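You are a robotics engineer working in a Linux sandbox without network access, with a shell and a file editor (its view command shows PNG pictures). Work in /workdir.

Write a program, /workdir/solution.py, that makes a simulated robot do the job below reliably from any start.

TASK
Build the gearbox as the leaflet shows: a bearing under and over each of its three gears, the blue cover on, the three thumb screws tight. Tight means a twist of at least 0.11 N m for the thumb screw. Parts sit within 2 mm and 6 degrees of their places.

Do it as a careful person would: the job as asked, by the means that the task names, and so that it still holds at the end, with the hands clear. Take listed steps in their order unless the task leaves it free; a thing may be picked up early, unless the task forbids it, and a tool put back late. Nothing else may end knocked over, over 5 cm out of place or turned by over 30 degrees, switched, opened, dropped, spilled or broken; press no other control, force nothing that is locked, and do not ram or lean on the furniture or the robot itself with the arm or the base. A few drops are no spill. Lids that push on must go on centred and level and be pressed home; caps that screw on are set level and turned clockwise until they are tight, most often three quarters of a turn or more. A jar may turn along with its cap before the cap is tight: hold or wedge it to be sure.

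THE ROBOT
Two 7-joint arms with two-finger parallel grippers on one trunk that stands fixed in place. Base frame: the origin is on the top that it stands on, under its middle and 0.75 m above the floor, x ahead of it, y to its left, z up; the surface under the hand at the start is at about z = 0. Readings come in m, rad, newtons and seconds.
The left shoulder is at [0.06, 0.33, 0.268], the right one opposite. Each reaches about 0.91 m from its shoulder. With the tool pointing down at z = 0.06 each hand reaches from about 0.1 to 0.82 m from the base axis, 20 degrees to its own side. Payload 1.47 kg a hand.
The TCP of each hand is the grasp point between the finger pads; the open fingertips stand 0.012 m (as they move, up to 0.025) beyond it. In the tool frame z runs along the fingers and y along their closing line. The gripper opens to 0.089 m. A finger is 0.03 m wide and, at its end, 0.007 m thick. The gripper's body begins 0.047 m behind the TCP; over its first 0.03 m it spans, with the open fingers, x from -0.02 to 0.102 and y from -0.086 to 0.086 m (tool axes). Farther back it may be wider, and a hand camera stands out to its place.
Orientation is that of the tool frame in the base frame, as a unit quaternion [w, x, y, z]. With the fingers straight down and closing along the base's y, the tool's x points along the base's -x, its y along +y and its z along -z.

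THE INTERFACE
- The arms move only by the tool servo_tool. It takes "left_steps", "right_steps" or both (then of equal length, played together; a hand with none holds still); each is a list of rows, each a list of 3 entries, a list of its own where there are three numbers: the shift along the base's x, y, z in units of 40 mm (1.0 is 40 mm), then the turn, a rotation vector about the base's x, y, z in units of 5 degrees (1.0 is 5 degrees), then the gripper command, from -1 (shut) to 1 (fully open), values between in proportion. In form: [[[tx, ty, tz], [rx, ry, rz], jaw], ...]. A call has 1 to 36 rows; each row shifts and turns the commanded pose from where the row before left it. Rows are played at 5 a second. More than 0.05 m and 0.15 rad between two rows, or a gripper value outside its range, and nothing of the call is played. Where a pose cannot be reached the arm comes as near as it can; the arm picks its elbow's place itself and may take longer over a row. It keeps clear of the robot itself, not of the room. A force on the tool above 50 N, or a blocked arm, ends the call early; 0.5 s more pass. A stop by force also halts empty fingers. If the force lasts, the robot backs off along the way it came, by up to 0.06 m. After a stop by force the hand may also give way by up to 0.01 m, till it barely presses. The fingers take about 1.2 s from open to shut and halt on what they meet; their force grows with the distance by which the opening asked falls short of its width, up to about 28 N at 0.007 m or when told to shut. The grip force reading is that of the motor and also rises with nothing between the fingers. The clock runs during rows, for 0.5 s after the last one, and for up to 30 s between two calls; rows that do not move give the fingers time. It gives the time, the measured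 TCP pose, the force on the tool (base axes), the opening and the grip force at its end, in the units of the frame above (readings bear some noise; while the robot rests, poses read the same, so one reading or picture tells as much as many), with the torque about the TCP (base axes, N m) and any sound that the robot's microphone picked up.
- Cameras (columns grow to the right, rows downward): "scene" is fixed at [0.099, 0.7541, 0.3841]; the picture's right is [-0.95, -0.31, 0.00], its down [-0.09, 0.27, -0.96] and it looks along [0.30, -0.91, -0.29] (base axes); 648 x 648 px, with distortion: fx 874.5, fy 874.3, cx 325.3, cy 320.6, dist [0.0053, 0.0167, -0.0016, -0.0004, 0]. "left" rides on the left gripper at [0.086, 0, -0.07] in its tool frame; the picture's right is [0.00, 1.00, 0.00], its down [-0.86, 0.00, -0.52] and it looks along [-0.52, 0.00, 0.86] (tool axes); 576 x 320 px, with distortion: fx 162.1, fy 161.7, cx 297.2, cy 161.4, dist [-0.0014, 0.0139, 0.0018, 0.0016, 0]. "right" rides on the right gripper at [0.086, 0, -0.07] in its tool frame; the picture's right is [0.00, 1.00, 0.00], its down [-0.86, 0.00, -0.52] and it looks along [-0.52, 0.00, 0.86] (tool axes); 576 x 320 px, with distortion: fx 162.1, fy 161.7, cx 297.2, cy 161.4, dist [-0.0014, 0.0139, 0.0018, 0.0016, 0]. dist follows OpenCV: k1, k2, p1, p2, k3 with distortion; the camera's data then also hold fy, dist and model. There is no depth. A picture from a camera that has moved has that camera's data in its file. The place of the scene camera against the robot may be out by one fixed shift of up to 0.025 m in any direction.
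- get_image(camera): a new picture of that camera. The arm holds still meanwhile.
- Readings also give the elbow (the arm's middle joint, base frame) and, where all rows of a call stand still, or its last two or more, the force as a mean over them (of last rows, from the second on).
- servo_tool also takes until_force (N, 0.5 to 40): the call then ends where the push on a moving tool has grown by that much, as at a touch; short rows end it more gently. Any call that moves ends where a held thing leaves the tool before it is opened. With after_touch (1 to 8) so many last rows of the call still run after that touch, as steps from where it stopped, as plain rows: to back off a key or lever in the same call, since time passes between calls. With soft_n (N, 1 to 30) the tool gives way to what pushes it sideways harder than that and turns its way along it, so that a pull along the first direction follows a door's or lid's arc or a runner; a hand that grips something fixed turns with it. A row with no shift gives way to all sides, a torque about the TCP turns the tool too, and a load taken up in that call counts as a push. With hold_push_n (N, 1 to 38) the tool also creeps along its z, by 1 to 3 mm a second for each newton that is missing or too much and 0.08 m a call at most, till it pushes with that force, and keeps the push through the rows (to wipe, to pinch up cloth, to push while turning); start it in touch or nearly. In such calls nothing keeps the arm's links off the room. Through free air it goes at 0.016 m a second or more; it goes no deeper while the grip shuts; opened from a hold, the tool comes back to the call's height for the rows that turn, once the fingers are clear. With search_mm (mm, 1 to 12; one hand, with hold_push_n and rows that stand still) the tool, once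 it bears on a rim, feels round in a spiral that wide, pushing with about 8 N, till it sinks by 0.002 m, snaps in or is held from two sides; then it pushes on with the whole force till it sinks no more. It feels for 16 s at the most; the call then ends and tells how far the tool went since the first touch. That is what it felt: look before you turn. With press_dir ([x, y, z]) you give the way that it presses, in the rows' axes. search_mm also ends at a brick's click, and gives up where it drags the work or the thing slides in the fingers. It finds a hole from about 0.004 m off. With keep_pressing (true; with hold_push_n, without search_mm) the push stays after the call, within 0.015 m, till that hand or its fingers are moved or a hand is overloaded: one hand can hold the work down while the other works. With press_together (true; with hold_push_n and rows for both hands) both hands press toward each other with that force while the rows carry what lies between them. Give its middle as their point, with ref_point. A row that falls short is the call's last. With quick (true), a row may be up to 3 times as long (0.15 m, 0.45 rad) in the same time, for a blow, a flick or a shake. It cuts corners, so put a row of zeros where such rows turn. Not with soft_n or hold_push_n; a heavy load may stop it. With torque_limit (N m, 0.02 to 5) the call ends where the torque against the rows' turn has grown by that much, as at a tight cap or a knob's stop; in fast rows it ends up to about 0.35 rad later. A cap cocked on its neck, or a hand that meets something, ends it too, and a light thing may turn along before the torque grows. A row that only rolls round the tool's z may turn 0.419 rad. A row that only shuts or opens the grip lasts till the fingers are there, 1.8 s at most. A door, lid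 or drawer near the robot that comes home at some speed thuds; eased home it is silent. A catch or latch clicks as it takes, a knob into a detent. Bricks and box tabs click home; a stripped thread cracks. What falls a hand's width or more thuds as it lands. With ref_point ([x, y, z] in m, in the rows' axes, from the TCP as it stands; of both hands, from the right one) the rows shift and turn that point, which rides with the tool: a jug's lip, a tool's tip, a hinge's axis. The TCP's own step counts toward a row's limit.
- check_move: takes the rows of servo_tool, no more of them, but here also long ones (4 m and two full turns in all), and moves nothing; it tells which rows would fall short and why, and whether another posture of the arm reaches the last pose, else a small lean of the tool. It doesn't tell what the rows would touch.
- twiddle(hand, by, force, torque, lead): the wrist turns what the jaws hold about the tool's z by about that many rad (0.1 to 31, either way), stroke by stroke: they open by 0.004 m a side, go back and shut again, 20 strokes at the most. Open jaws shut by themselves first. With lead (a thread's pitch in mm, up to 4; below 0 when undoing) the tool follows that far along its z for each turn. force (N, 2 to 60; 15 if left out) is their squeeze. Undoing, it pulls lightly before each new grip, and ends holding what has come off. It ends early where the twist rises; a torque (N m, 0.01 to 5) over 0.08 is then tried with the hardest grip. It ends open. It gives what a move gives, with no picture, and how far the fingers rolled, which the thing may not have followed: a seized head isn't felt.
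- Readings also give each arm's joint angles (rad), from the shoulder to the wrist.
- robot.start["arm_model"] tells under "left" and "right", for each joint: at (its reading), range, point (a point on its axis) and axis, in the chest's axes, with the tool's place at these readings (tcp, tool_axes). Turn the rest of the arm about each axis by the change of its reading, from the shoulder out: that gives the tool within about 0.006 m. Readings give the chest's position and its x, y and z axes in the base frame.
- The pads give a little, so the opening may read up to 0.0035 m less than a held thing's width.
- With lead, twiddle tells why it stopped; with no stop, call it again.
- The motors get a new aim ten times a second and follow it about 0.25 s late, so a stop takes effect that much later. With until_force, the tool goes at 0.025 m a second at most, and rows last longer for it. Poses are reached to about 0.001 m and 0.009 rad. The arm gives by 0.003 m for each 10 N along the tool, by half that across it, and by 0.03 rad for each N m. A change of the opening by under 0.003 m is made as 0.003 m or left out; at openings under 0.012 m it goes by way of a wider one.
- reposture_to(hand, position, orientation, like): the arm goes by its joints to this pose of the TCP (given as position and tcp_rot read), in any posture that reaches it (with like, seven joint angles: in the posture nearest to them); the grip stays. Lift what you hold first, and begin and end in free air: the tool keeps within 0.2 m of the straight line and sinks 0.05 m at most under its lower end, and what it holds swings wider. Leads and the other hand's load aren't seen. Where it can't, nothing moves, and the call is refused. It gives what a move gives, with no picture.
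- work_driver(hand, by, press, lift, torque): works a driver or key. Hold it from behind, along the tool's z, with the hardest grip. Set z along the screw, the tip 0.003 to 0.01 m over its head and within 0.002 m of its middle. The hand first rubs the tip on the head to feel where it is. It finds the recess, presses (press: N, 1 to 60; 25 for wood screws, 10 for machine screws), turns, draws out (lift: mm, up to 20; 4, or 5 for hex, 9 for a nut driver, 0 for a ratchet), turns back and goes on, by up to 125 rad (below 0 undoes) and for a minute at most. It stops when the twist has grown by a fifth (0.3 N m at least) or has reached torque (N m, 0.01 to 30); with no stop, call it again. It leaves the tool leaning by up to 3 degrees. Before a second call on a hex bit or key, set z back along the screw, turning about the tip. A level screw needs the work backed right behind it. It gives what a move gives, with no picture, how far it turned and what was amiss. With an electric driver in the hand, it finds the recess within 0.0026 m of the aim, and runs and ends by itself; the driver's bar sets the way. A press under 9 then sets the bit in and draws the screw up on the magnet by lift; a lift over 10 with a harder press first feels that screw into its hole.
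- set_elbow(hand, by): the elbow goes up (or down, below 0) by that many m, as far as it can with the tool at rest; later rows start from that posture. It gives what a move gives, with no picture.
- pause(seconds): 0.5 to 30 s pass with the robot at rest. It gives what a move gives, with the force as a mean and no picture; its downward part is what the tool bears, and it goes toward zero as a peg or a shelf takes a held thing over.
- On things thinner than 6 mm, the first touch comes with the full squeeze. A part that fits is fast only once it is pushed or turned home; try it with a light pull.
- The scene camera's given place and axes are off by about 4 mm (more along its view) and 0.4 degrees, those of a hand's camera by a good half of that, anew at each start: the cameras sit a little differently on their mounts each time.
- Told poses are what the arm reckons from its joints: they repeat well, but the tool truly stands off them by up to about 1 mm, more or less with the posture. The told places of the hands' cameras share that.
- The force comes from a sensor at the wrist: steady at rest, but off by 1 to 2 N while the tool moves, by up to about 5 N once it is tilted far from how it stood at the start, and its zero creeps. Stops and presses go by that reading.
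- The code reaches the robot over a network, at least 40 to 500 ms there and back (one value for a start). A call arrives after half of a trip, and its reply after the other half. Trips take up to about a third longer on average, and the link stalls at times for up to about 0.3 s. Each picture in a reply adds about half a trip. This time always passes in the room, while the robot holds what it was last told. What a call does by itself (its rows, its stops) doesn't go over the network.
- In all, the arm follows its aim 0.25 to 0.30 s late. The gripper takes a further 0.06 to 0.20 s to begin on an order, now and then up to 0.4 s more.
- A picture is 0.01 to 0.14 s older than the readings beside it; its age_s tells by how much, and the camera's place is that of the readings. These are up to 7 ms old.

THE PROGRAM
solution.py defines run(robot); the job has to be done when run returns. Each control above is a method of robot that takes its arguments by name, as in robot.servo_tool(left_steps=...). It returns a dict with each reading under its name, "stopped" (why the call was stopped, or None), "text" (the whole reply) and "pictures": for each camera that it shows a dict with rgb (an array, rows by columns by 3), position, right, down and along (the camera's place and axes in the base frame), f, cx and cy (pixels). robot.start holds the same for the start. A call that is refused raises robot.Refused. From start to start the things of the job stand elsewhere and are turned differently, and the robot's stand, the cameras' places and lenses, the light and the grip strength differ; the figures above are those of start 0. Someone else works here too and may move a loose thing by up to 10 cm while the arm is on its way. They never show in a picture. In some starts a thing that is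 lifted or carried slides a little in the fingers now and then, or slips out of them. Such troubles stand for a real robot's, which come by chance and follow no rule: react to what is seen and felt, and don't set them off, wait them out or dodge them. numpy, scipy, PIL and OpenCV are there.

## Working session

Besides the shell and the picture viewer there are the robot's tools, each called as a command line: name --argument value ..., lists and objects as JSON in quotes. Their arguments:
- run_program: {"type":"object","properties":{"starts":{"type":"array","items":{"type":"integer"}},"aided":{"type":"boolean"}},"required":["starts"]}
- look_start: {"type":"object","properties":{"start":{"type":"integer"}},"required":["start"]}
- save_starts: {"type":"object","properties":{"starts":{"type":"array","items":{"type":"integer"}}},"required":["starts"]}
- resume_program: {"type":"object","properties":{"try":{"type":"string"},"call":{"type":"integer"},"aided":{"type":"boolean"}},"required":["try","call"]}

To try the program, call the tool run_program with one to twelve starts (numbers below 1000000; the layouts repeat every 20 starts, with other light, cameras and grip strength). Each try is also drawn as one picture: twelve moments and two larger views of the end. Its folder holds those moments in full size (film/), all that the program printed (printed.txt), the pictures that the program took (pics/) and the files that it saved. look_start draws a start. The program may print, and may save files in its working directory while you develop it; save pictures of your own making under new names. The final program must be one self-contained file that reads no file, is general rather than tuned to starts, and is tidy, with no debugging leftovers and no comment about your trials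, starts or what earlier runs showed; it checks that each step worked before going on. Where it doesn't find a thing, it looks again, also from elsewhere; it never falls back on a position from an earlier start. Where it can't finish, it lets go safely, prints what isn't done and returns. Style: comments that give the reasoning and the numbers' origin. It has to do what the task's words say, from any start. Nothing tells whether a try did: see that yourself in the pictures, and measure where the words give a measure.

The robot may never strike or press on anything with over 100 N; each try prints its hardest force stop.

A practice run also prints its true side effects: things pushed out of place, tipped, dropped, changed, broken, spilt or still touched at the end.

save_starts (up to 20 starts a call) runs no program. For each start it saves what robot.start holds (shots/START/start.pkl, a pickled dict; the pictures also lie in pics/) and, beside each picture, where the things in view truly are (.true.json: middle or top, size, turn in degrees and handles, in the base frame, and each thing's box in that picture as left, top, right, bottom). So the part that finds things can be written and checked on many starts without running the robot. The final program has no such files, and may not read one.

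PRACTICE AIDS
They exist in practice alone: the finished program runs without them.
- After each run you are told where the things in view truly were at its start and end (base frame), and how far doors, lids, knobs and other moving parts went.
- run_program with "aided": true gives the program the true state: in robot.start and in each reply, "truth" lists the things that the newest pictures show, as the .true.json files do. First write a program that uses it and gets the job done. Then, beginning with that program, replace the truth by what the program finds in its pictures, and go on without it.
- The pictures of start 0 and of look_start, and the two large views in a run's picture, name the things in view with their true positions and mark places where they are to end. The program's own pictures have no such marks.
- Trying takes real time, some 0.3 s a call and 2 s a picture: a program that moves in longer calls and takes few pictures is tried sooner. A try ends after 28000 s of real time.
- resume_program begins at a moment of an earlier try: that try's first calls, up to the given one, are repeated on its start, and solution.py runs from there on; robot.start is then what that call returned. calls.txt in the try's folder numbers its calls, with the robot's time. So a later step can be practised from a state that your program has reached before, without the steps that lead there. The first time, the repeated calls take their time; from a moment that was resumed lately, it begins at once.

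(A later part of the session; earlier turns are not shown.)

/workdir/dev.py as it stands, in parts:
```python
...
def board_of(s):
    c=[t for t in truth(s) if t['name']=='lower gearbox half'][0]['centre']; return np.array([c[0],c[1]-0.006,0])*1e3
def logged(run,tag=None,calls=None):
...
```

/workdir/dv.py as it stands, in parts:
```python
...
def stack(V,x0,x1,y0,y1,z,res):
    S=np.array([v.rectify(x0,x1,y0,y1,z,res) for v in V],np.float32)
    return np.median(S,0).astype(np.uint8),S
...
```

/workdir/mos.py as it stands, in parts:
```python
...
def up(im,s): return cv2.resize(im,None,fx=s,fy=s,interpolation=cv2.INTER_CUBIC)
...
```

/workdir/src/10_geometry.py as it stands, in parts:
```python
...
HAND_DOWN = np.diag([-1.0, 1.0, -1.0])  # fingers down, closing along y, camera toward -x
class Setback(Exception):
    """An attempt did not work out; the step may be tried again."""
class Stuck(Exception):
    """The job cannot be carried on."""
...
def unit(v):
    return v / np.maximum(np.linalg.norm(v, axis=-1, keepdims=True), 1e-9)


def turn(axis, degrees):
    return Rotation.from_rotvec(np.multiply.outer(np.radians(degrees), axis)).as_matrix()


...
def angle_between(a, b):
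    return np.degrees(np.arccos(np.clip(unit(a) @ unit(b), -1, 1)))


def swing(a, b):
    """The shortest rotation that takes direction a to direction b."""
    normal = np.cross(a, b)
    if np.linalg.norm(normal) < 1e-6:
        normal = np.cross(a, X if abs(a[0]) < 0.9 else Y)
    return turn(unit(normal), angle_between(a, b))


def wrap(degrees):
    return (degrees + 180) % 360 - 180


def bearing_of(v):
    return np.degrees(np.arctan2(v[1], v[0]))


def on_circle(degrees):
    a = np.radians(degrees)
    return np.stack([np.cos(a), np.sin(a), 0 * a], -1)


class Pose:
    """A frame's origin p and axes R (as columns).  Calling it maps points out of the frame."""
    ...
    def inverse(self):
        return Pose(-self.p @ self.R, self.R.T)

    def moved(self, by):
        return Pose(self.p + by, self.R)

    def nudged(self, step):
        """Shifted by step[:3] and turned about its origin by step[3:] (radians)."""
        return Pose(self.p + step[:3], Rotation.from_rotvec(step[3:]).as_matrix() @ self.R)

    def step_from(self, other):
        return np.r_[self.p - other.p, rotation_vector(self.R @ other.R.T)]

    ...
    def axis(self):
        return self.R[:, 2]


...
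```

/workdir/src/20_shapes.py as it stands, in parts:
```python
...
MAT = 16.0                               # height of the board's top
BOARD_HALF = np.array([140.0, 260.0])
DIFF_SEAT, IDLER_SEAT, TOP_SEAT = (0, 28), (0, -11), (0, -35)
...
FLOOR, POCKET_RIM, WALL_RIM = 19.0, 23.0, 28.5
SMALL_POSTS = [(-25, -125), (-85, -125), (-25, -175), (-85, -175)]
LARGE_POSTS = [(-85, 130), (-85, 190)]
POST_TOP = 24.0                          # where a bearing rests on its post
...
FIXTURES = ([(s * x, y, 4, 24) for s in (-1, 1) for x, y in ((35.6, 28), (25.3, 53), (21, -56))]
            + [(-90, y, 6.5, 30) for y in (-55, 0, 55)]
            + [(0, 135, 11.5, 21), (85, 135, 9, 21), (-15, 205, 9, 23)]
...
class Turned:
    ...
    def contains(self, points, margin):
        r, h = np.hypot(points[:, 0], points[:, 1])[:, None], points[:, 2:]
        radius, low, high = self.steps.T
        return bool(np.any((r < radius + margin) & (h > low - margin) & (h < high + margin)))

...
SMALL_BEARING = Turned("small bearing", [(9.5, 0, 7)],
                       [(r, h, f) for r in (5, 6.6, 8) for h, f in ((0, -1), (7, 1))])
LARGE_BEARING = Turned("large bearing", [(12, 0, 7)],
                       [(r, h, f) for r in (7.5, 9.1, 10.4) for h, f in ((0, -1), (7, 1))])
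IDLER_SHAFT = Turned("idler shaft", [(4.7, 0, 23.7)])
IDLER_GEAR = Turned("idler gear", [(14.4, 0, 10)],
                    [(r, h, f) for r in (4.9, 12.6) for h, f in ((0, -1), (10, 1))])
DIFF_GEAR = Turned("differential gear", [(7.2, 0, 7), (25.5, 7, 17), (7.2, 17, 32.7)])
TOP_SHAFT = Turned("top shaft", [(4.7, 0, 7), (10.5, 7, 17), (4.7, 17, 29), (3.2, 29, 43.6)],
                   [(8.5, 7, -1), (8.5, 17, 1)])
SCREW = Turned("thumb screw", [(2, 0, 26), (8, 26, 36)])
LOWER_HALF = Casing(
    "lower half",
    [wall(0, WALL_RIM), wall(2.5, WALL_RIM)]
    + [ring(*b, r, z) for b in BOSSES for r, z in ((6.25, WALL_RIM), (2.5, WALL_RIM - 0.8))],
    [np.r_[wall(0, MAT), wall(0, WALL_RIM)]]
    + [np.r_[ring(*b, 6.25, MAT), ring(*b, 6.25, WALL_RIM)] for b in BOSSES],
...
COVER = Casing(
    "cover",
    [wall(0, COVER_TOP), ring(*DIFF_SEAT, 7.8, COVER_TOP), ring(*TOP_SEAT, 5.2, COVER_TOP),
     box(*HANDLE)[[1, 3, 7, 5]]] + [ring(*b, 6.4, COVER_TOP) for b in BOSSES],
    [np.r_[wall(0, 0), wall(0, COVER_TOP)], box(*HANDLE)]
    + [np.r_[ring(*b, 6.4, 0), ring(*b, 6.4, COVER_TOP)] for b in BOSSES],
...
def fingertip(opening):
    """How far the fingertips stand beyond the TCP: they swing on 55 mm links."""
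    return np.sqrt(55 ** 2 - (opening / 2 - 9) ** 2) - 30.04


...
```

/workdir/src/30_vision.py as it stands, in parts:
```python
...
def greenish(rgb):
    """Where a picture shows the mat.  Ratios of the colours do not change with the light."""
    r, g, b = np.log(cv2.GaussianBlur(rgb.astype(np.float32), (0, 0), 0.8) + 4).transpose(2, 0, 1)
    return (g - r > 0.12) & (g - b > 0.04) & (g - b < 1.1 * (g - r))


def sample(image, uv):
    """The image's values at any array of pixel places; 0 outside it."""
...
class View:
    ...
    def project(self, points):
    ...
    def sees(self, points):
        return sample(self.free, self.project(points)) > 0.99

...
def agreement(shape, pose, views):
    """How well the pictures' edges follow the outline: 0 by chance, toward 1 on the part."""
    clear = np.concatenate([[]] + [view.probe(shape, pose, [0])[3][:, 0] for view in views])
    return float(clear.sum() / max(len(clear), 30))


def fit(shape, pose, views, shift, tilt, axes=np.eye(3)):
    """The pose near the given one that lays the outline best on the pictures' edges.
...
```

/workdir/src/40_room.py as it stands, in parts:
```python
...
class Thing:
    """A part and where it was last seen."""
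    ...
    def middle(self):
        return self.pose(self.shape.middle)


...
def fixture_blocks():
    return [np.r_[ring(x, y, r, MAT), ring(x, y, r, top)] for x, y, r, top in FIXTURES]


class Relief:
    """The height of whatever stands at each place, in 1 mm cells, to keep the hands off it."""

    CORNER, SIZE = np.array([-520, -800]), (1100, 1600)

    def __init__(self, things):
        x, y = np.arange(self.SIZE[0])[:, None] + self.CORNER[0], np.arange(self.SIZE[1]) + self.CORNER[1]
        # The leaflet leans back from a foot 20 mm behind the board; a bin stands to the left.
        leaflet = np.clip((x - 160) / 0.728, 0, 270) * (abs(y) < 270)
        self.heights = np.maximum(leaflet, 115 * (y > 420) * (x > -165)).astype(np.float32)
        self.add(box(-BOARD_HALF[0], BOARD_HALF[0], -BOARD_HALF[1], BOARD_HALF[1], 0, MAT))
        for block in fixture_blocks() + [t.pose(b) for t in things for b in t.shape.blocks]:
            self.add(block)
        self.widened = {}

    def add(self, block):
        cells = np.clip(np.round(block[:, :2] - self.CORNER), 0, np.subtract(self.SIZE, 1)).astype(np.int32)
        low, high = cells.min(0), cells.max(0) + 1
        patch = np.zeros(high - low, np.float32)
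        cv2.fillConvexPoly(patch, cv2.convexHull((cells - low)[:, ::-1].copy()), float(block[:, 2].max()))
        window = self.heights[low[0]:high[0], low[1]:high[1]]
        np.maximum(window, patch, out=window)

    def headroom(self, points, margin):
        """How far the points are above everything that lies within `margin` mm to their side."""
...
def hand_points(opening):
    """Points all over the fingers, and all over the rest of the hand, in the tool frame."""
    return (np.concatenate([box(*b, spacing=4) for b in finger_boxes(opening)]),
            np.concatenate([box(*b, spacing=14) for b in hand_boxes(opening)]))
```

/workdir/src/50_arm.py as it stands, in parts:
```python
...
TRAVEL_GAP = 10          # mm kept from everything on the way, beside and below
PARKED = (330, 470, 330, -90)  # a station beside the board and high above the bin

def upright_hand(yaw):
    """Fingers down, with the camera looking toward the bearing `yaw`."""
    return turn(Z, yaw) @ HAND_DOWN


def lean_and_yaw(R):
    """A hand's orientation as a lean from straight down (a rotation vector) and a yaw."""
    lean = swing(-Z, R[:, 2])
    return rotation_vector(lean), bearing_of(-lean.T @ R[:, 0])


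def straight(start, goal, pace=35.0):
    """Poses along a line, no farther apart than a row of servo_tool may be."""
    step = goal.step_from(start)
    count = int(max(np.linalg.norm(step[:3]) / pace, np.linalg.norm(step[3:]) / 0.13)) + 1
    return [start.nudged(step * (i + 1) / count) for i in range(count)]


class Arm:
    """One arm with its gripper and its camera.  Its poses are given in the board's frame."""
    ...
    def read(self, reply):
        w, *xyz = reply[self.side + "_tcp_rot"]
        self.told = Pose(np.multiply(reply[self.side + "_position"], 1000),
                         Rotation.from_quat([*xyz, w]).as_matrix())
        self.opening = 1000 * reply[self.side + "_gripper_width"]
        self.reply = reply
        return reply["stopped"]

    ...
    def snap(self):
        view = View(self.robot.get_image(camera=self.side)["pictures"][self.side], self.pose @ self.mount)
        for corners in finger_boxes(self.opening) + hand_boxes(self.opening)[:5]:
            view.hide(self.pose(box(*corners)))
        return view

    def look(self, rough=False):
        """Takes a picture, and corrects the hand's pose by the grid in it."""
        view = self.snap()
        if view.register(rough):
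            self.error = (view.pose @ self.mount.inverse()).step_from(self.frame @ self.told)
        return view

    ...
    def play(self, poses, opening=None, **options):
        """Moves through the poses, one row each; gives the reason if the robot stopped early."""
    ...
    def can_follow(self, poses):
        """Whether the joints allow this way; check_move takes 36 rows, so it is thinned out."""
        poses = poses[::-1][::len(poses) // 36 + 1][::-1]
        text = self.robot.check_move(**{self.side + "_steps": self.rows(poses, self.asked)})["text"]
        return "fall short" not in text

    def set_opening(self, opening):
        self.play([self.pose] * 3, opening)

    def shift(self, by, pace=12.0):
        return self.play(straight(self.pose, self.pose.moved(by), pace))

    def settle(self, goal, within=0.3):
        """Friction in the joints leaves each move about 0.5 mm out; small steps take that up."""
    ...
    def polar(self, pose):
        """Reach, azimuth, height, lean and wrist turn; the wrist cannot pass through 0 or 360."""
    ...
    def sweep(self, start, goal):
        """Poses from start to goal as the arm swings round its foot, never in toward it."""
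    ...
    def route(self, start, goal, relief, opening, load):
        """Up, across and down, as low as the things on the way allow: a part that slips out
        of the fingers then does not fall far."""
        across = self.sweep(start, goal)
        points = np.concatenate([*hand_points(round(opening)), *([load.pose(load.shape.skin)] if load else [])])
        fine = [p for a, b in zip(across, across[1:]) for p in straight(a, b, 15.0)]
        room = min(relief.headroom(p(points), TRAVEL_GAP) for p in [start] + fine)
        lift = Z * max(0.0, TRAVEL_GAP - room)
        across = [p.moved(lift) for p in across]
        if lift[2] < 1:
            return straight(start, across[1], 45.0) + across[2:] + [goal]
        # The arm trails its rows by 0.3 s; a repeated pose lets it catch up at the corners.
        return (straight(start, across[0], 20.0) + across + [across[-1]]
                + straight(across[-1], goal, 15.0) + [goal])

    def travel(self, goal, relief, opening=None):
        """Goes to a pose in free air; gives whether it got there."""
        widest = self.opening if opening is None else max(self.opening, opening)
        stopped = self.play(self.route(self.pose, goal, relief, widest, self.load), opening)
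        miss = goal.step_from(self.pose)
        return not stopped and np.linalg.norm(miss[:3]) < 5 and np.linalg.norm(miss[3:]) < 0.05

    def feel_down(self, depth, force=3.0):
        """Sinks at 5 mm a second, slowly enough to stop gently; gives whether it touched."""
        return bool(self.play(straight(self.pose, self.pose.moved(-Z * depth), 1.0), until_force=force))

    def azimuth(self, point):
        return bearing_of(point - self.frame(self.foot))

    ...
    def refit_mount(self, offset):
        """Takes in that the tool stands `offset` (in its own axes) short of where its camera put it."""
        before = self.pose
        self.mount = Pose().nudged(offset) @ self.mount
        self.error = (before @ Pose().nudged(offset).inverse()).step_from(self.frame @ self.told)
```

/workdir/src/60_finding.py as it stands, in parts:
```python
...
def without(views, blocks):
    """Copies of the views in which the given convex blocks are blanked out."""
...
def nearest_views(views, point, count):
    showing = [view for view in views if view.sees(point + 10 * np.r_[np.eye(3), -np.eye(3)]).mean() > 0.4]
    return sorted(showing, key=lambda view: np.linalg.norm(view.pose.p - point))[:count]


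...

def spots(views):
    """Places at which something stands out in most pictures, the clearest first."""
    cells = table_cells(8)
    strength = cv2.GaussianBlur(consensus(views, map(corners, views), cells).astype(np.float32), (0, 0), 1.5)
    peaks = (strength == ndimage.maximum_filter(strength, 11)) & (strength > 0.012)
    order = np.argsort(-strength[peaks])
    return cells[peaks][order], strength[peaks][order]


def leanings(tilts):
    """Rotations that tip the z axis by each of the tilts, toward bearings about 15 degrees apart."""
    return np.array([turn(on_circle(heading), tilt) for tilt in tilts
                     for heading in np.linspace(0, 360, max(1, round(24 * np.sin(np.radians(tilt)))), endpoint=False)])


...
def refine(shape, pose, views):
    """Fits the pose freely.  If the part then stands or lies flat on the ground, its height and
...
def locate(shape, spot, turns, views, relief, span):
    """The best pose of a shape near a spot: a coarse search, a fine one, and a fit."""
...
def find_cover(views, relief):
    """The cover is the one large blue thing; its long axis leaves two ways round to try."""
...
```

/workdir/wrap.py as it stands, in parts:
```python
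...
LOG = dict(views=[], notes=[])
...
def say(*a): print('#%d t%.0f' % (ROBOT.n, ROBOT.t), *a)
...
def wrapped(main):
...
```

View /workdir/view/a.png

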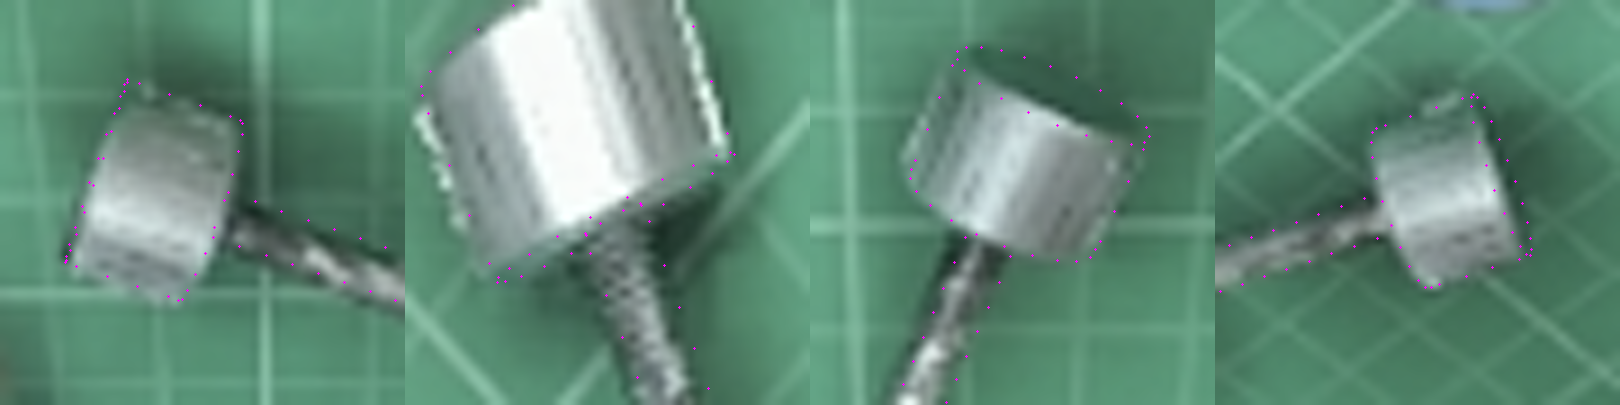

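```bash
cd /workdir; sed -i 's/(-90, y, 6.5, 30)/(-95, y, 6.5, 30)/' src/20_shapes.py
cat >> src/60_finding.py <<'E'


ANY_TURN = leanings((0, 20, 40, 70, 90, 110, 140, 160, 180))
RECOGNISED = 0.42  # parts score 0.5 to 0.8, and the best chance likenesses about 0.35


def blocks_of(things):
    return [thing.pose(block) for thing in things for block in thing.shape.blocks]


def recognise(views, wanted, known, near=None):
    """Finds the wanted shapes (a list, with repeats) among what is not known already."""
    wanted, found = list(wanted), []

    def take(thing):
        if thing and thing.shape in wanted and thing.score > RECOGNISED and all(
                np.linalg.norm(thing.middle - other.middle) > 9 for other in known + found):
            wanted.remove(thing.shape)
            found.append(thing)

    for shape, posts in ((SMALL_BEARING, SMALL_POSTS), (LARGE_BEARING, LARGE_POSTS)):
        for post in posts if shape in wanted else ():
            close = nearest_views(views, np.array([*post, POST_TOP]), 5)
            pose = fit(shape, Pose((*post, POST_TOP)), close, (0.5, 0.5, 0), 0)
            take(Thing(shape, pose, agreement(shape, pose, close)))
    if COVER in wanted:
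        take(find_cover(views, Relief(known + found)))
    relief, clear = Relief(known + found), without(views, fixture_blocks() + blocks_of(known + found))
    guesses = []
    for spot in spots(clear, near)[:24] if set(wanted) - {COVER} else ():
        close = nearest_views(clear, spot, 6)
        if len(close) > 1:
            guesses += [locate(shape, spot, ANY_TURN, close, relief, 8 + shape.radius // 3 + shape.length // 8)
                        for shape in dict.fromkeys(wanted) if shape is not COVER]
    for guess in sorted(guesses, key=lambda thing: -thing.score):
        # What a better guess has explained no longer counts for this one.
        close = without(nearest_views(clear, guess.middle, 6), blocks_of(found))
        if np.mean([view.sees(guess.pose(guess.shape.skin)) for view in close] or 0) > 0.4:
            take(guess)
    return found
E
python3 - <<'E'
s=open('/workdir/src/60_finding.py').read()
s=s.replace('''def spots(views):
    """Places at which something stands out in most pictures, the clearest first."""
''','''def spots(views, near):
    """Places at which something stands out in most pictures, the clearest first."""
''').replace('''    order = np.argsort(-strength[peaks])
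    return cells[peaks][order], strength[peaks][order]
''','''    if near is not None:
        peaks &= np.linalg.norm(cells[..., :2] - near[:2], axis=-1) < 170
    return cells[peaks][np.argsort(-strength[peaks])]
''')
open('/workdir/src/60_finding.py','w').write(s)
s=open('/workdir/src/40_room.py').read()
s=s.replace("for block in fixture_blocks() + [t.pose(b) for t in things for b in t.shape.blocks]:","for block in fixture_blocks() + blocks_of(things):")
s=s.replace('''class Relief:''','''def blocks_of(things):
    return [thing.pose(block) for thing in things for block in thing.shape.blocks]


class Relief:''')
open('/workdir/src/40_room.py','w').write(s)
s=open('/workdir/src/60_finding.py').read()
s=s.replace('''def blocks_of(things):
    return [thing.pose(block) for thing in things for block in thing.shape.blocks]


''','')
open('/workdir/src/60_finding.py','w').write(s)

s=open('/workdir/src/50_arm.py').read()
s=s.replace('''        lift = Z * max(0.0, TRAVEL_GAP - room)
''','''        if np.linalg.norm((goal.p - start.p)[:2]) > 60:  # something may have been put in the way
            room = min(room, min(p(points)[:, 2].min() for p in (start, goal)) - TALLEST_PART)
        lift = Z * max(0.0, TRAVEL_GAP - room)
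''').replace("PARKED = (","TALLEST_PART = 56        # less the gap, this still clears a top shaft that stands on the board\nPARKED = (")
open('/workdir/src/50_arm.py','w').write(s)
E
cat > src/65_grips.py <<'E'

# ---------------------------------------------------------------------------------- grips

class Grip:
    """A way to hold a part: across `width`, with the point `at` of the part lying `aside` from the
    pads' middle and `depth` above their ends, and the hand pitched against the part's axis."""

    def __init__(self, width, at, depth, aside=0.0, pitch=0.0, cost=0.0):
        self.width, self.at, self.pitch, self.cost = width, np.array(at, float), pitch, cost
        self.in_hand = Pose((aside, 0, fingertip(width) - depth), turn(Y, pitch) @ HAND_DOWN)

    def tool(self, pose, spin):
        """The hand's pose on a part at `pose`; at spin 0 it closes along the part's y."""
        return pose @ Pose(self.at, turn(Z, spin)) @ self.in_hand.inverse()

    def opening(self, gap):
        return max(self.width + 2 * gap, 14.0)  # below 12 mm the gripper opens wide first


# The stretches by which each part can be taken: width between the pads, from, to.  The pads
# close on a gear's pitch circle.
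BANDS = {SMALL_BEARING: [(19, 0, 7)], LARGE_BEARING: [(24, 0, 7)], IDLER_GEAR: [(27, 0, 10)],
         IDLER_SHAFT: [(9.6, 12, 24)], DIFF_GEAR: [(14.6, 17, 33), (49, 7, 17)],
         TOP_SHAFT: [(9.6, 17, 29), (6.4, 29, 44), (19, 7, 17)], SCREW: [(16, 26, 36)]}


@functools.lru_cache(None)
def any_grips(shape, pitches):
    """Grips at these pitches, down to the pads' corners, that get a firm hold of a stretch."""
    grips = []
    for (width, low, high), pitch, aside, depth in itertools.product(
            BANDS[shape], pitches, (-10, -7, 0, 7, 10), (2.5, 4, 5.5, 8)):
        grip = Grip(width, Z * (low + high) / 2, depth, aside, pitch)
        tool = grip.tool(Pose(), 0)
        line = tool.inverse()(Z * np.arange(low, high, 0.25)[:, None])
        held = 0.25 * np.sum((abs(line[:, 0]) < 14.2) & (line[:, 2] < fingertip(width) - 0.8))
        if held > 4.5 and not shape.contains(tool(hand_points(round(width + 4))[0]), 0.8):
            grip.cost = 3 - 0.3 * min(held, 10) - 0.05 * depth
            grips.append(grip)
    return grips


def level_spin(pose):
    """The spin at which the fingers close along a level line."""
    return bearing_of(pose.R[2, :2]) if angle_between(pose.axis, Z) % 180 > 1 else -bearing_of(pose.R[:, 0])


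def approach(tool):
    """Downward, as far as that keeps the pads in their planes."""
    return unit(-Z + tool.R[:, 1] * tool.R[2, 1])


def hand_room(tool, opening, relief):
    """How well a hand fits among the things about it: 0 (not), 1 (just) or 2 (with ease)."""
    fingers, rest = (tool(points) - approach(tool) * np.reshape((0, 10, 20), (-1, 1, 1))
                     for points in hand_points(round(opening)))
    if relief.headroom(fingers, 1).min() < 0.9 or relief.headroom(rest, 5).min() < 4:
        return 0
    return 1 + (relief.headroom(fingers, 4).min() > 0.9 and relief.headroom(rest, 12).min() > 10)


def strain(arm, tool):
    """How far a pose is from those that suit the arm: 0 if it is easy, 10 or more if out of reach."""
    wrist = tool(-Z * 247)  # the wrist's bend lies 247 mm behind the TCP
    reach = np.linalg.norm((wrist - arm.frame(arm.foot))[:2])
    twist = abs(wrap(lean_and_yaw(tool.R)[1] - arm.azimuth(wrist) - 180))
    return (max(0, 280 - reach) / 28) ** 2 + (max(0, reach - 560) / 65) ** 2 + (max(0, twist - 110) / 22) ** 2
E
cat > src/70_bench.py <<'E'

# ------------------------------------------------------------------------------ the bench

NARROW = 14.0  # an opening at which the fingers hide little of the picture
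# Stations from which each camera, 200 mm up, sees a strip 200 by 400 mm: a far lane on the arm's
# own side, and a lane near the robot on the other side, where this arm need not fold up.
SURVEY = ([(380, y, 130, 90) for y in (420, 335, 250, 165, 80, -5)]
          + [(190, y, 130, 90) for y in (40, -40, -120, -200, -280)])
KIT = ([SMALL_BEARING] * 4 + [LARGE_BEARING] * 2 + [SCREW] * 3
       + [IDLER_SHAFT, DIFF_GEAR, TOP_SHAFT, IDLER_GEAR, COVER])


class Bench:
    """The two arms, and what they have seen of the things before them."""

    def __init__(self, robot):
        self.robot = robot
        self.arms = [Arm(robot, "right"), Arm(robot, "left")]
        self.busy = None
        self.housing = Thing(LOWER_HALF, Pose())
        self.loose, self.built = [], []

    def things(self, but=None):
        return [thing for thing in [self.housing] + self.built + self.loose if thing is not but]

    def relief(self, but=None):
        return Relief(self.things(but))

    def use(self, arm):
        """Only one hand is over the board at a time."""
        if self.busy not in (None, arm):
            self.park(self.busy)
        self.busy = arm
        return arm

    def park(self, arm):
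        if arm.pose.p[2] < 150:
            arm.shift(Z * (150 - arm.pose.p[2]), 30.0)
        arm.travel(arm.station(*PARKED), self.relief())

    def find_board(self):
        """Finds the green rectangle from high above; its far side is the one toward the leaflet."""
        arm, other = self.arms
        other.play(other.sweep(other.pose, other.station(*PARKED))[1:], NARROW)
        self.busy = arm
        plane = np.stack(np.broadcast_arrays(np.arange(0, 800, 2.0)[:, None], np.arange(-600, 600, 2.0), MAT), -1)
        green = np.zeros(plane.shape[:2], np.uint8)
        for station in ((370, 0, 300, 180), (300, 120, 320, 180), (440, -120, 320, 180), (400, 0, 400, 120)):
            goal = arm.station(*station)
            arm.play(arm.sweep(arm.pose, goal)[1:] + [goal], NARROW)
            view = arm.snap()
            green |= sample(greenish(view.rgb) * view.free, view.project(plane)) > 0.5
            labels, count = ndimage.label(cv2.morphologyEx(green, cv2.MORPH_OPEN, np.ones((7, 7))))
            if count:
                largest = labels == 1 + np.argmax(np.bincount(labels.ravel())[1:])
                corners = cv2.boxPoints(cv2.minAreaRect(plane[largest][:, :2].astype(np.float32)))
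                short, long = sorted((corners[1] - corners[0], corners[2] - corners[1]), key=np.linalg.norm)
                if np.all(abs(np.linalg.norm([short, long], axis=1) - 2 * BOARD_HALF) < 16):
                    board = Pose((*corners.mean(0), 0), turn(Z, bearing_of(short * np.sign(short[0]))))
                    arm.frame = other.frame = board.inverse()
                    return
        raise Stuck("the parts board was not found")

    def calibrate(self, arm):
        """Finds where the camera sits on the hand.  Turning the wrist shows its offset to the
        side; touching the rim of the large pocket shows its offset along the fingers."""
        self.use(arm)
        above = np.array([*DIFF_SEAT, 100.0])
        errors, axes, views = [], [], []
        for wrist in (45, 135, 225, 315)[::-arm.sign]:
            arm.travel(Pose(above, upright_hand(arm.azimuth(above) + wrist)), self.relief(), 19.0)
            view = arm.look(rough=True)
            if view.registered:
                errors.append(arm.error), axes.append(np.kron(np.eye(2), arm.pose.R)), views.append(view)
        if len(views) < 3:
            raise Stuck("the %s camera does not make out the mat's grid" % arm.side)
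        J = np.vstack([np.hstack([np.eye(6), a[:, [0, 1, 3, 4]]]) for a in axes])
        common, offset = np.split(np.linalg.lstsq(J, np.concatenate(errors), rcond=None)[0], [6])
        arm.refit_mount(np.insert(offset, [2, 4], (-common[2], 0)))
        true = arm.pose
        arm.frame = (arm.frame @ arm.told).nudged(common * (1, 1, 0, 0, 0, 1)) @ arm.told.inverse()
        arm.error = true.step_from(arm.frame @ arm.told)
        self.housing.pose = fit(LOWER_HALF, self.housing.pose, views, (1.5, 1.5, 0), (0, 0, 1.5))
        if agreement(LOWER_HALF, self.housing.pose, views) < RECOGNISED:
            raise Stuck("the lower half is not between its pegs")

        touching = self.housing.pose((*DIFF_SEAT, POCKET_RIM + fingertip(19.0)))
        arm.travel(Pose(touching + Z * 7, upright_hand(90 * arm.sign)), self.relief())
        arm.look()
        arm.settle(Pose(touching + Z * 5, upright_hand(90 * arm.sign)), 0.7)
        if not arm.feel_down(10):
            raise Stuck("the %s hand did not feel the lower half" % arm.side)
        arm.refit_mount(np.array([0, 0, touching[2] - arm.pose.p[2], 0, 0, 0]))
        arm.shift(Z * 60, 20.0)

    def missing(self):
        wanted = list(KIT)
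        for thing in self.built + self.loose:
            wanted.remove(thing.shape)
        return wanted

    def survey_views(self, arm, offset=(0, 0, 0, 0)):
        self.use(arm)
        views = []
        for station in SURVEY:
            arm.travel(arm.station(*np.add(station, offset)), self.relief(), NARROW)
            views.append(arm.look())
        return views

    def prepare(self):
        self.find_board()
        views = []
        for arm in self.arms:
            self.calibrate(arm)
            views += self.survey_views(arm)
        self.loose = recognise(views, KIT, self.things())

    def handiest(self, point):
        """The arm for work at a point; the one at work already, unless the other suits better."""
        return min(self.arms, key=lambda arm: (arm is not self.busy) + strain(
            arm, Pose(point, upright_hand(arm.azimuth(point) + 180))))

    def close_views(self, point, count, height=95.0, spread=70.0, opening=70.0):
        """Pictures of a point from several sides, from above and between the open fingers."""
        arm, relief, views = self.use(self.handiest(point)), self.relief(), []
        options = []
        for wrist, rise in itertools.product(range(30, 331, 15), (0, 25, 60)):
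            yaw = arm.azimuth(point) + wrist
            tool = Pose(point * (1, 1, 0) + on_circle(yaw) * (15 - rise / 2) + Z * (height + rise), upright_hand(yaw))
            if relief.headroom(tool(np.concatenate(hand_points(round(opening)))), TRAVEL_GAP) > TRAVEL_GAP / 2:
                options.append((strain(arm, tool) + rise / 15, wrist, tool))
        chosen, now = [], arm.polar(arm.pose)[6]
        while options and len(chosen) < count:
            chosen.append(min(options, key=lambda o: o[0] + abs(o[1] - now) / 100))
            options = [o for o in options if abs(o[1] - chosen[-1][1]) >= spread]
        chosen.sort(key=lambda o: o[1])
        for _, _, tool in chosen[::1 if chosen and abs(chosen[0][1] - now) < abs(chosen[-1][1] - now) else -1]:
            arm.travel(tool, relief, opening)
            views.append(arm.look())
        return views

    def look_for(self, shape, near=None):
        """Searches round the place where a thing was lost, and then all over the bench."""
        for offset in (None, (0, 0, 0, 0), (35, 40, -15, 25), (-25, -30, 40, -25)):
            if offset is not None:
                views = [v for arm in sorted(self.arms, key=lambda a: a is not self.busy)
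                         for v in self.survey_views(arm, offset)]
            elif near is not None:
                views = self.close_views(near, 6, 150.0, 45.0, NARROW)
            else:
                continue
            self.loose += recognise(views, self.missing(), self.things(), None if offset else near)
            if any(thing.shape is shape for thing in self.loose):
                return
        raise Stuck("no %s is to be found" % shape.name)

    def examine(self, thing):
        """Measures a loose thing from close by; forgets it if it is not there any more."""
        views = self.close_views(thing.middle, 3, max(80.0, thing.middle[2] + 55))
        others = self.things(thing)
        views = without(views, [b for b in blocks_of(others) if np.linalg.norm(b.mean(0) - thing.middle) < 110])
        if on_post(thing):
            pose = fit(thing.shape, thing.pose, views, (0.7, 0.7, 0), 0)
            seen = Thing(thing.shape, pose, agreement(thing.shape, pose, views))
        else:
            seen = refine(thing.shape, thing.pose, views)
            if seen.score < RECOGNISED + 0.1 and thing.shape is not COVER:
                again = locate(thing.shape, thing.middle, ANY_TURN, views, Relief(others), 14)
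                seen = max(seen, again, key=lambda t: t.score)
        thing.pose, thing.score = seen.pose, seen.score
        if seen.score < RECOGNISED:
            self.loose.remove(thing)
        return seen.score >= RECOGNISED

    def find(self, shape, near=None):
        """A loose part of this shape, freshly measured."""
        for _ in range(6):
            if not any(thing.shape is shape for thing in self.loose):
                self.look_for(shape, near)
            thing = min((t for t in self.loose if t.shape is shape),
                        key=lambda t: np.linalg.norm(t.middle) - 500 * (not on_post(t)))
            if self.examine(thing):
                return thing
            near = thing.middle
        raise Stuck("the %s is never where it was seen" % shape.name)


def on_post(thing):
    return thing.shape in (SMALL_BEARING, LARGE_BEARING) and any(
        np.linalg.norm(thing.pose.p - (*post, POST_TOP)) < 2 for post in SMALL_POSTS + LARGE_POSTS)
E
cat > src/80_handling.py <<'E'

# ------------------------------------------------------------------------------- handling

class Plan:
    """One arm's way to take a thing and to bring it to its goal."""

    def __init__(self, arm, grip, opening, pick, place):
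        self.arm, self.grip, self.opening, self.pick, self.place = arm, grip, opening, pick, place


def hover(tool, opening, top):
    """The pose backed off from `tool` until the fingers are above the height `top`."""
    lowest = tool(hand_points(round(opening))[0])[:, 2].min()
    return tool.moved(approach(tool) * max(top - lowest, 0) / approach(tool)[2])


def plan_move(bench, thing, grips, spins, placings):
    """The easiest way to take `thing` with one of the grips and to bring it to one of the
    hand poses that placings(grip) offers, each with its cost; None if there is none."""
    relief, options = bench.relief(thing), []
    for grip in grips:
        picks = []
        for spin in spins:
            tool = grip.tool(thing.pose, spin)
            if tool.R[2, 2] < -0.3:
                for gap in (5.0, 2.5):
                    room = hand_room(tool, grip.opening(gap), relief)
                    if room:
                        lean = angle_between(tool.axis, -Z)
                        picks.append((4 - 2 * room + 2 * (gap < 5) + (lean / 40) ** 2, grip.opening(gap), tool))
                        break
        places = placings(grip) if picks else []
        for arm in bench.arms if places else ():
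            ends = [(cost + strain(arm, tool), arm.polar(tool)[6], tool) for cost, tool in places]
            for cost, opening, pick in picks:
                cost += grip.cost + strain(arm, pick) + (arm is not bench.busy)
                wrist = arm.polar(pick)[6]
                ranked = sorted(((cost + c + abs(w - wrist) / 150, tool) for c, w, tool in ends), key=lambda o: o[0])
                options += [(c, Plan(arm, grip, opening, pick, tool)) for c, tool in ranked[:3]]
    top, failed = thing.pose(thing.shape.skin)[:, 2].max(), []
    for cost, plan in sorted(options, key=lambda o: o[0]):
        if len(failed) == 14 or cost > 30:
            break
        if any(f.arm is plan.arm and np.trace(f.pick.R.T @ plan.pick.R) > 2.9
               and np.trace(f.place.R.T @ plan.place.R) > 2.7 for f in failed):
            continue
        arm, above = bench.use(plan.arm), hover(plan.pick, plan.opening, top + 8)
        load = Thing(thing.shape, plan.pick.inverse() @ thing.pose)
        if arm.can_follow(arm.route(arm.pose, above, relief, plan.opening, None) + [plan.pick]
                          + arm.route(plan.pick, plan.place, relief, plan.opening, load)):
            return plan
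        failed.append(plan)
    return None


def centred(grip, pose):
    """What a part's pose in the hand becomes as the pads close on it and square it up."""
    if abs(pose.R[1, 0]) > 0.99:  # the cover's handle has flat sides
        square = swing(pose.R[:, 0], Y * np.sign(pose.R[1, 0]))
    else:
        square = swing(pose.axis, pose.axis * (1, 0, 1))
    return Pose(pose(grip.at) * (1, 0, 1), square @ pose.R) @ Pose(-grip.at)


def take(bench, thing, plan):
    """Picks a thing up; it is then the arm's load."""
    arm, shape = plan.arm, thing.shape
    above = hover(plan.pick, plan.opening, thing.pose(shape.skin)[:, 2].max() + 8)
    if not arm.travel(above, bench.relief(), plan.opening):
        raise Setback("the hand did not get to the %s" % shape.name)
    view = arm.look()
    still = fit(shape, thing.pose, [view], (1, 1, 0), 0)
    trace("take", shape.name, still.p - thing.pose.p, agreement(shape, still, [view]), thing.score)
    if agreement(shape, still, [view]) < 0.5 * thing.score or np.linalg.norm(still.p - thing.pose.p) > 2.5:
        raise Setback("the %s has moved" % shape.name)
    arm.settle(above, 0.5)
    way = plan.pick.p - above.p
    short = Pose(plan.pick.p - unit(way) * 2, plan.pick.R)
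    if arm.play(straight(arm.pose, short, 2.5), until_force=5):
        arm.shift(above.p - arm.pose.p)
        raise Setback("the fingers met something beside the %s" % shape.name)
    arm.settle(plan.pick)
    arm.set_opening(0)
    trace("gripped", arm.opening, arm.pose.step_from(plan.pick)[:3], arm.reply[arm.side + "_force"])
    if not -2.0 < arm.opening - plan.grip.width < 2.5:
        arm.set_opening(max(plan.opening, arm.opening + 4))
        arm.shift(-way)
        raise Setback("the fingers did not close on the %s as they should" % shape.name)
    bench.loose.remove(thing)
    arm.load = Thing(shape, centred(plan.grip, arm.pose.inverse() @ thing.pose))
    arm.shift(Z * 12, 3.0)


def check_load(arm, grip, view):
    """Makes sure that the part is still in the fingers, and measures how it sits there."""
    shape, tool = arm.load.shape, arm.pose
    if arm.opening < grip.width - 2.5:
        raise Setback("the %s slipped out" % shape.name)
    expected = tool @ arm.load.pose
    seen = fit(shape, expected, [view], (1.0, 0.2, 0.7), (0.3, 1.5, 0.5), tool.R)
    trace("load", shape.name, (tool.inverse() @ seen).step_from(arm.load.pose) * (1, 1, 1, 57, 57, 57),
          agreement(shape, expected, [view]), agreement(shape, seen, [view]))


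def let_go(arm, grip, top):
    """Opens the fingers a little and draws them up clear of the height `top`."""
    arm.set_opening(grip.opening(2.5))
    arm.load = None
    arm.shift(hover(arm.pose, arm.opening, top + 10).p - arm.pose.p, 5.0)


def feel_home(arm, goal, engaged):
    """Lowers the load onto its seat, the hand to `goal`; they first meet `engaged` mm higher."""
    down = (-Z @ arm.frame.R).tolist()

    def left():
        trace("  feel", arm.pose.p - goal.p, arm.reply[arm.side + "_force"], arm.opening)
        return arm.pose.p[2] - goal.p[2]

    arm.settle(goal.moved(Z * (engaged + 2.5)), 0.25)
    for force in (0, 5, 8):
        if left() < 1.0:
            break
        if force:
            arm.play([arm.pose] * 2, hold_push_n=force, press_dir=down, **({"search_mm": 3} if force > 5 else {}))
        if left() > 1.0:
            arm.feel_down(left() + 1.5)
    return left()
E
cat > src/90_job.py <<'E'

# -------------------------------------------------------------------------------- the job

class Step:
    """A part, its place in the lower half, how far above it the two first meet, and its grip."""

    def __init__(self, what, shape, seat, height, engaged, grip, spins=(90, -90)):
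        self.what, self.shape, self.engaged, self.grip, self.spins = what, shape, engaged, grip, spins
        self.place = Pose((*seat, height))


def by_top(width, top, depth, aside=0.0):
    return Grip(width, Z * top, depth, aside)


GEARS, UPPER = FLOOR + 7, FLOOR + 17  # bearings are 7 mm high, gears 10 mm
STEPS = [
    Step("the top shaft's lower bearing", SMALL_BEARING, TOP_SEAT, FLOOR, 4, by_top(19, 7, 3.5, -6), (-90,)),
    Step("the idler's lower bearing", SMALL_BEARING, IDLER_SEAT, FLOOR, 4, by_top(19, 7, 3.5)),
    Step("the differential's lower bearing", LARGE_BEARING, DIFF_SEAT, FLOOR, 4, by_top(24, 7, 3.5)),
    Step("the idler shaft", IDLER_SHAFT, IDLER_SEAT, FLOOR, 7, by_top(9.6, 24, 12)),
    Step("the differential gear", DIFF_GEAR, DIFF_SEAT, FLOOR, 7, by_top(14.6, 33, 13)),
    Step("the top shaft", TOP_SHAFT, TOP_SEAT, FLOOR, 7, by_top(9.6, 29, 9.5)),
    Step("the idler gear", IDLER_GEAR, IDLER_SEAT, GEARS, 17, by_top(27, 10, 5.5)),
    Step("the idler's upper bearing", SMALL_BEARING, IDLER_SEAT, UPPER, 7, by_top(19, 7, 5)),
    Step("the top shaft's upper bearing", SMALL_BEARING, TOP_SEAT, UPPER, 27, by_top(19, 7, 5)),
    Step("the differential's upper bearing", LARGE_BEARING, DIFF_SEAT, UPPER, 16, by_top(24, 7, 5)),
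    Step("the cover", COVER, (0, 0), WALL_RIM, 20, Grip(14, (0, 1.2, 32), 11.5)),
]


def fit_part(bench, step):
    thing = bench.find(step.shape)
    grip = step.grip
    if step.shape is not COVER and thing.pose.axis[2] < 0 and step.shape in (SMALL_BEARING, LARGE_BEARING, IDLER_GEAR, IDLER_SHAFT):
        thing.pose = thing.pose @ Pose(2 * step.shape.middle, HAND_DOWN)
    trace("found", step.what, thing.middle, thing.pose.axis, thing.score)
    seat = bench.housing.pose @ step.place
    for spins in ([(s,) for s in step.spins] if step.shape is COVER else [level_spin(thing.pose) + np.arange(0, 360, 15)]):
        plan = plan_move(bench, thing, [grip], spins, lambda g: [(0, g.tool(seat, s)) for s in (spins if step.shape is COVER else step.spins)])
        if plan:
            break
    else:
        raise Stuck("no plan")
    arm = plan.arm
    trace("plan", arm.side, lean_and_yaw(plan.pick.R), lean_and_yaw(plan.place.R)[1], plan.opening)
    take(bench, thing, plan)
    arm.travel(plan.place.moved(Z * (step.engaged + 16)), bench.relief())
    view = arm.look()
    check_load(arm, grip, view)
    hidden = without([view], blocks_of(bench.built + [Thing(step.shape, arm.pose @ arm.load.pose)]))
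    bench.housing.pose = fit(LOWER_HALF, bench.housing.pose, hidden, (0.5, 0.5, 0), (0, 0, 0.5))
    trace("housing", bench.housing.pose.p, bearing_of(bench.housing.pose.R[:, 0]), agreement(LOWER_HALF, bench.housing.pose, hidden))
    seat = bench.housing.pose @ step.place
    held = plan.place @ arm.load.pose
    if step.shape is not COVER:
        seat = Pose(seat.p, swing(held.axis, Z) @ held.R)
    goal = seat @ arm.load.pose.inverse()
    left = feel_home(arm, goal, step.engaged)
    let_go(arm, grip, seat(step.shape.skin)[:, 2].max() + left)
    bench.built.append(Thing(step.shape, seat))
    views = bench.close_views(seat(step.shape.middle), 2, 90.0)
    seen = fit(step.shape, seat, views, 1.2, 3)
    trace("seated", seen.step_from(seat) * (1, 1, 1, 57, 57, 57), agreement(step.shape, seat, views), agreement(step.shape, seen, views))
E
cat >> wrap.py <<'E'
def trace(*a): say(*[round(float(x), 2) if isinstance(x, (float, np.floating)) else x for x in a])
_SH = {s.name: s for s in KIT + [LOWER_HALF]}
def _P(p): return (p.p, p.R)
def _T(t): return t and (t.shape.name, _P(t.pose), t.score)
def _U(t): return t and Thing(_SH[t[0]], Pose(*t[1]), t[2])
def checkpoint(b, k):
    LOG['notes'].append(dict(k=k, call=ROBOT.n + getattr(ROBOT, 'base', 0), busy=b.busy.side, housing=_T(b.housing), loose=[_T(t) for t in b.loose], built=[_T(t) for t in b.built],
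        arms=[dict(frame=_P(a.frame), mount=_P(a.mount), foot=a.foot, error=a.error, asked=a.asked, load=_T(a.load), reply={k: v for k, v in a.reply.items() if k not in ('pictures', 'truth', 'arm_model')}) for a in b.arms]))
    say('=== checkpoint', k, 'call', LOG['notes'][-1]['call'])
def restore(robot, run, k):
    c = [n for n in _pk.load(open('/workdir/runs/%s/log.pkl' % run, 'rb'))['notes'] if n['k'] == k][-1]
    robot.start = _pk.load(open('/workdir/shots/0/start.pkl', 'rb')); robot.base = c['call']
    b = Bench(robot); b.housing = _U(c['housing']); b.loose = [_U(t) for t in c['loose']]; b.built = [_U(t) for t in c['built']]
    for a, d in zip(b.arms, c['arms']):
        a.frame, a.mount, a.foot, a.error, a.asked, a.load = Pose(*d['frame']), Pose(*d['mount']), d['foot'], d['error'], d['asked'], _U(d['load']); a.read(d['reply'])
        if a.side == c['busy']: b.busy = a
    return b
E
cat > exp/parts.py <<'E'
def main(robot):
    b=Bench(robot); b.prepare()
    for t in b.loose: trace(t.shape.name,t.middle+b.arms[0].frame.inverse().p,t.pose.axis,t.score)
    for k,step in enumerate(STEPS):
        checkpoint(b,k); fit_part(b,step)
    checkpoint(b,len(STEPS))
run=wrapped(main)
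E
./build.sh exp/parts.py; cat > /tmp/a.py <<'E'
exec(open('dev.py').read())
for s in (0,1):
    V=logged(f'009_start{s}','survey'); B=board_of(s); t=time.time()
    F=recognise(V,KIT,[Thing(LOWER_HALF,Pose())]); print(time.time()-t,[(f.shape.name,round(f.score,2)) for f in F])
t=time.time();print([(s.name,len(any_grips(s,(-60,-45,-30,30,45,60)))) for s in BANDS],time.time()-t)
print(STEPS[0].grip.tool(STEPS[0].place,-90).p,lean_and_yaw(STEPS[0].grip.tool(STEPS[0].place,-90).R))
E
python3 /tmp/a.py
```

```text
1385 solution.py
78.16393947601318 [('small bearing', 0.73), ('small bearing', 0.75), ('small bearing', 0.78), ('small bearing', 0.79), ('large bearing', 0.77), ('large bearing', 0.75), ('cover', 0.77), ('differential gear', 0.85), ('idler shaft', 0.72), ('top shaft', 0.71), ('idler gear', 0.71), ('thumb screw', 0.56), ('thumb screw', 0.48), ('thumb screw', 0.46)]
66.37742161750793 [('small bearing', 0.74), ('small bearing', 0.74), ('small bearing', 0.78), ('small bearing', 0.75), ('large bearing', 0.75), ('large bearing', 0.76), ('cover', 0.78), ('differential gear', 0.9), ('top shaft', 0.76), ('idler gear', 0.68), ('idler shaft', 0.64), ('thumb screw', 0.54), ('thumb screw', 0.5), ('thumb screw', 0.47)]
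[('small bearing', 120), ('large bearing', 120), ('idler gear', 120), ('idler shaft', 120), ('differential gear', 136), ('top shaft', 170), ('thumb screw', 120)] 0.10279226303100586
[ -0.   -29.    47.46] (array([0., 0., 0.]), np.float64(-89.99999999999999))
```

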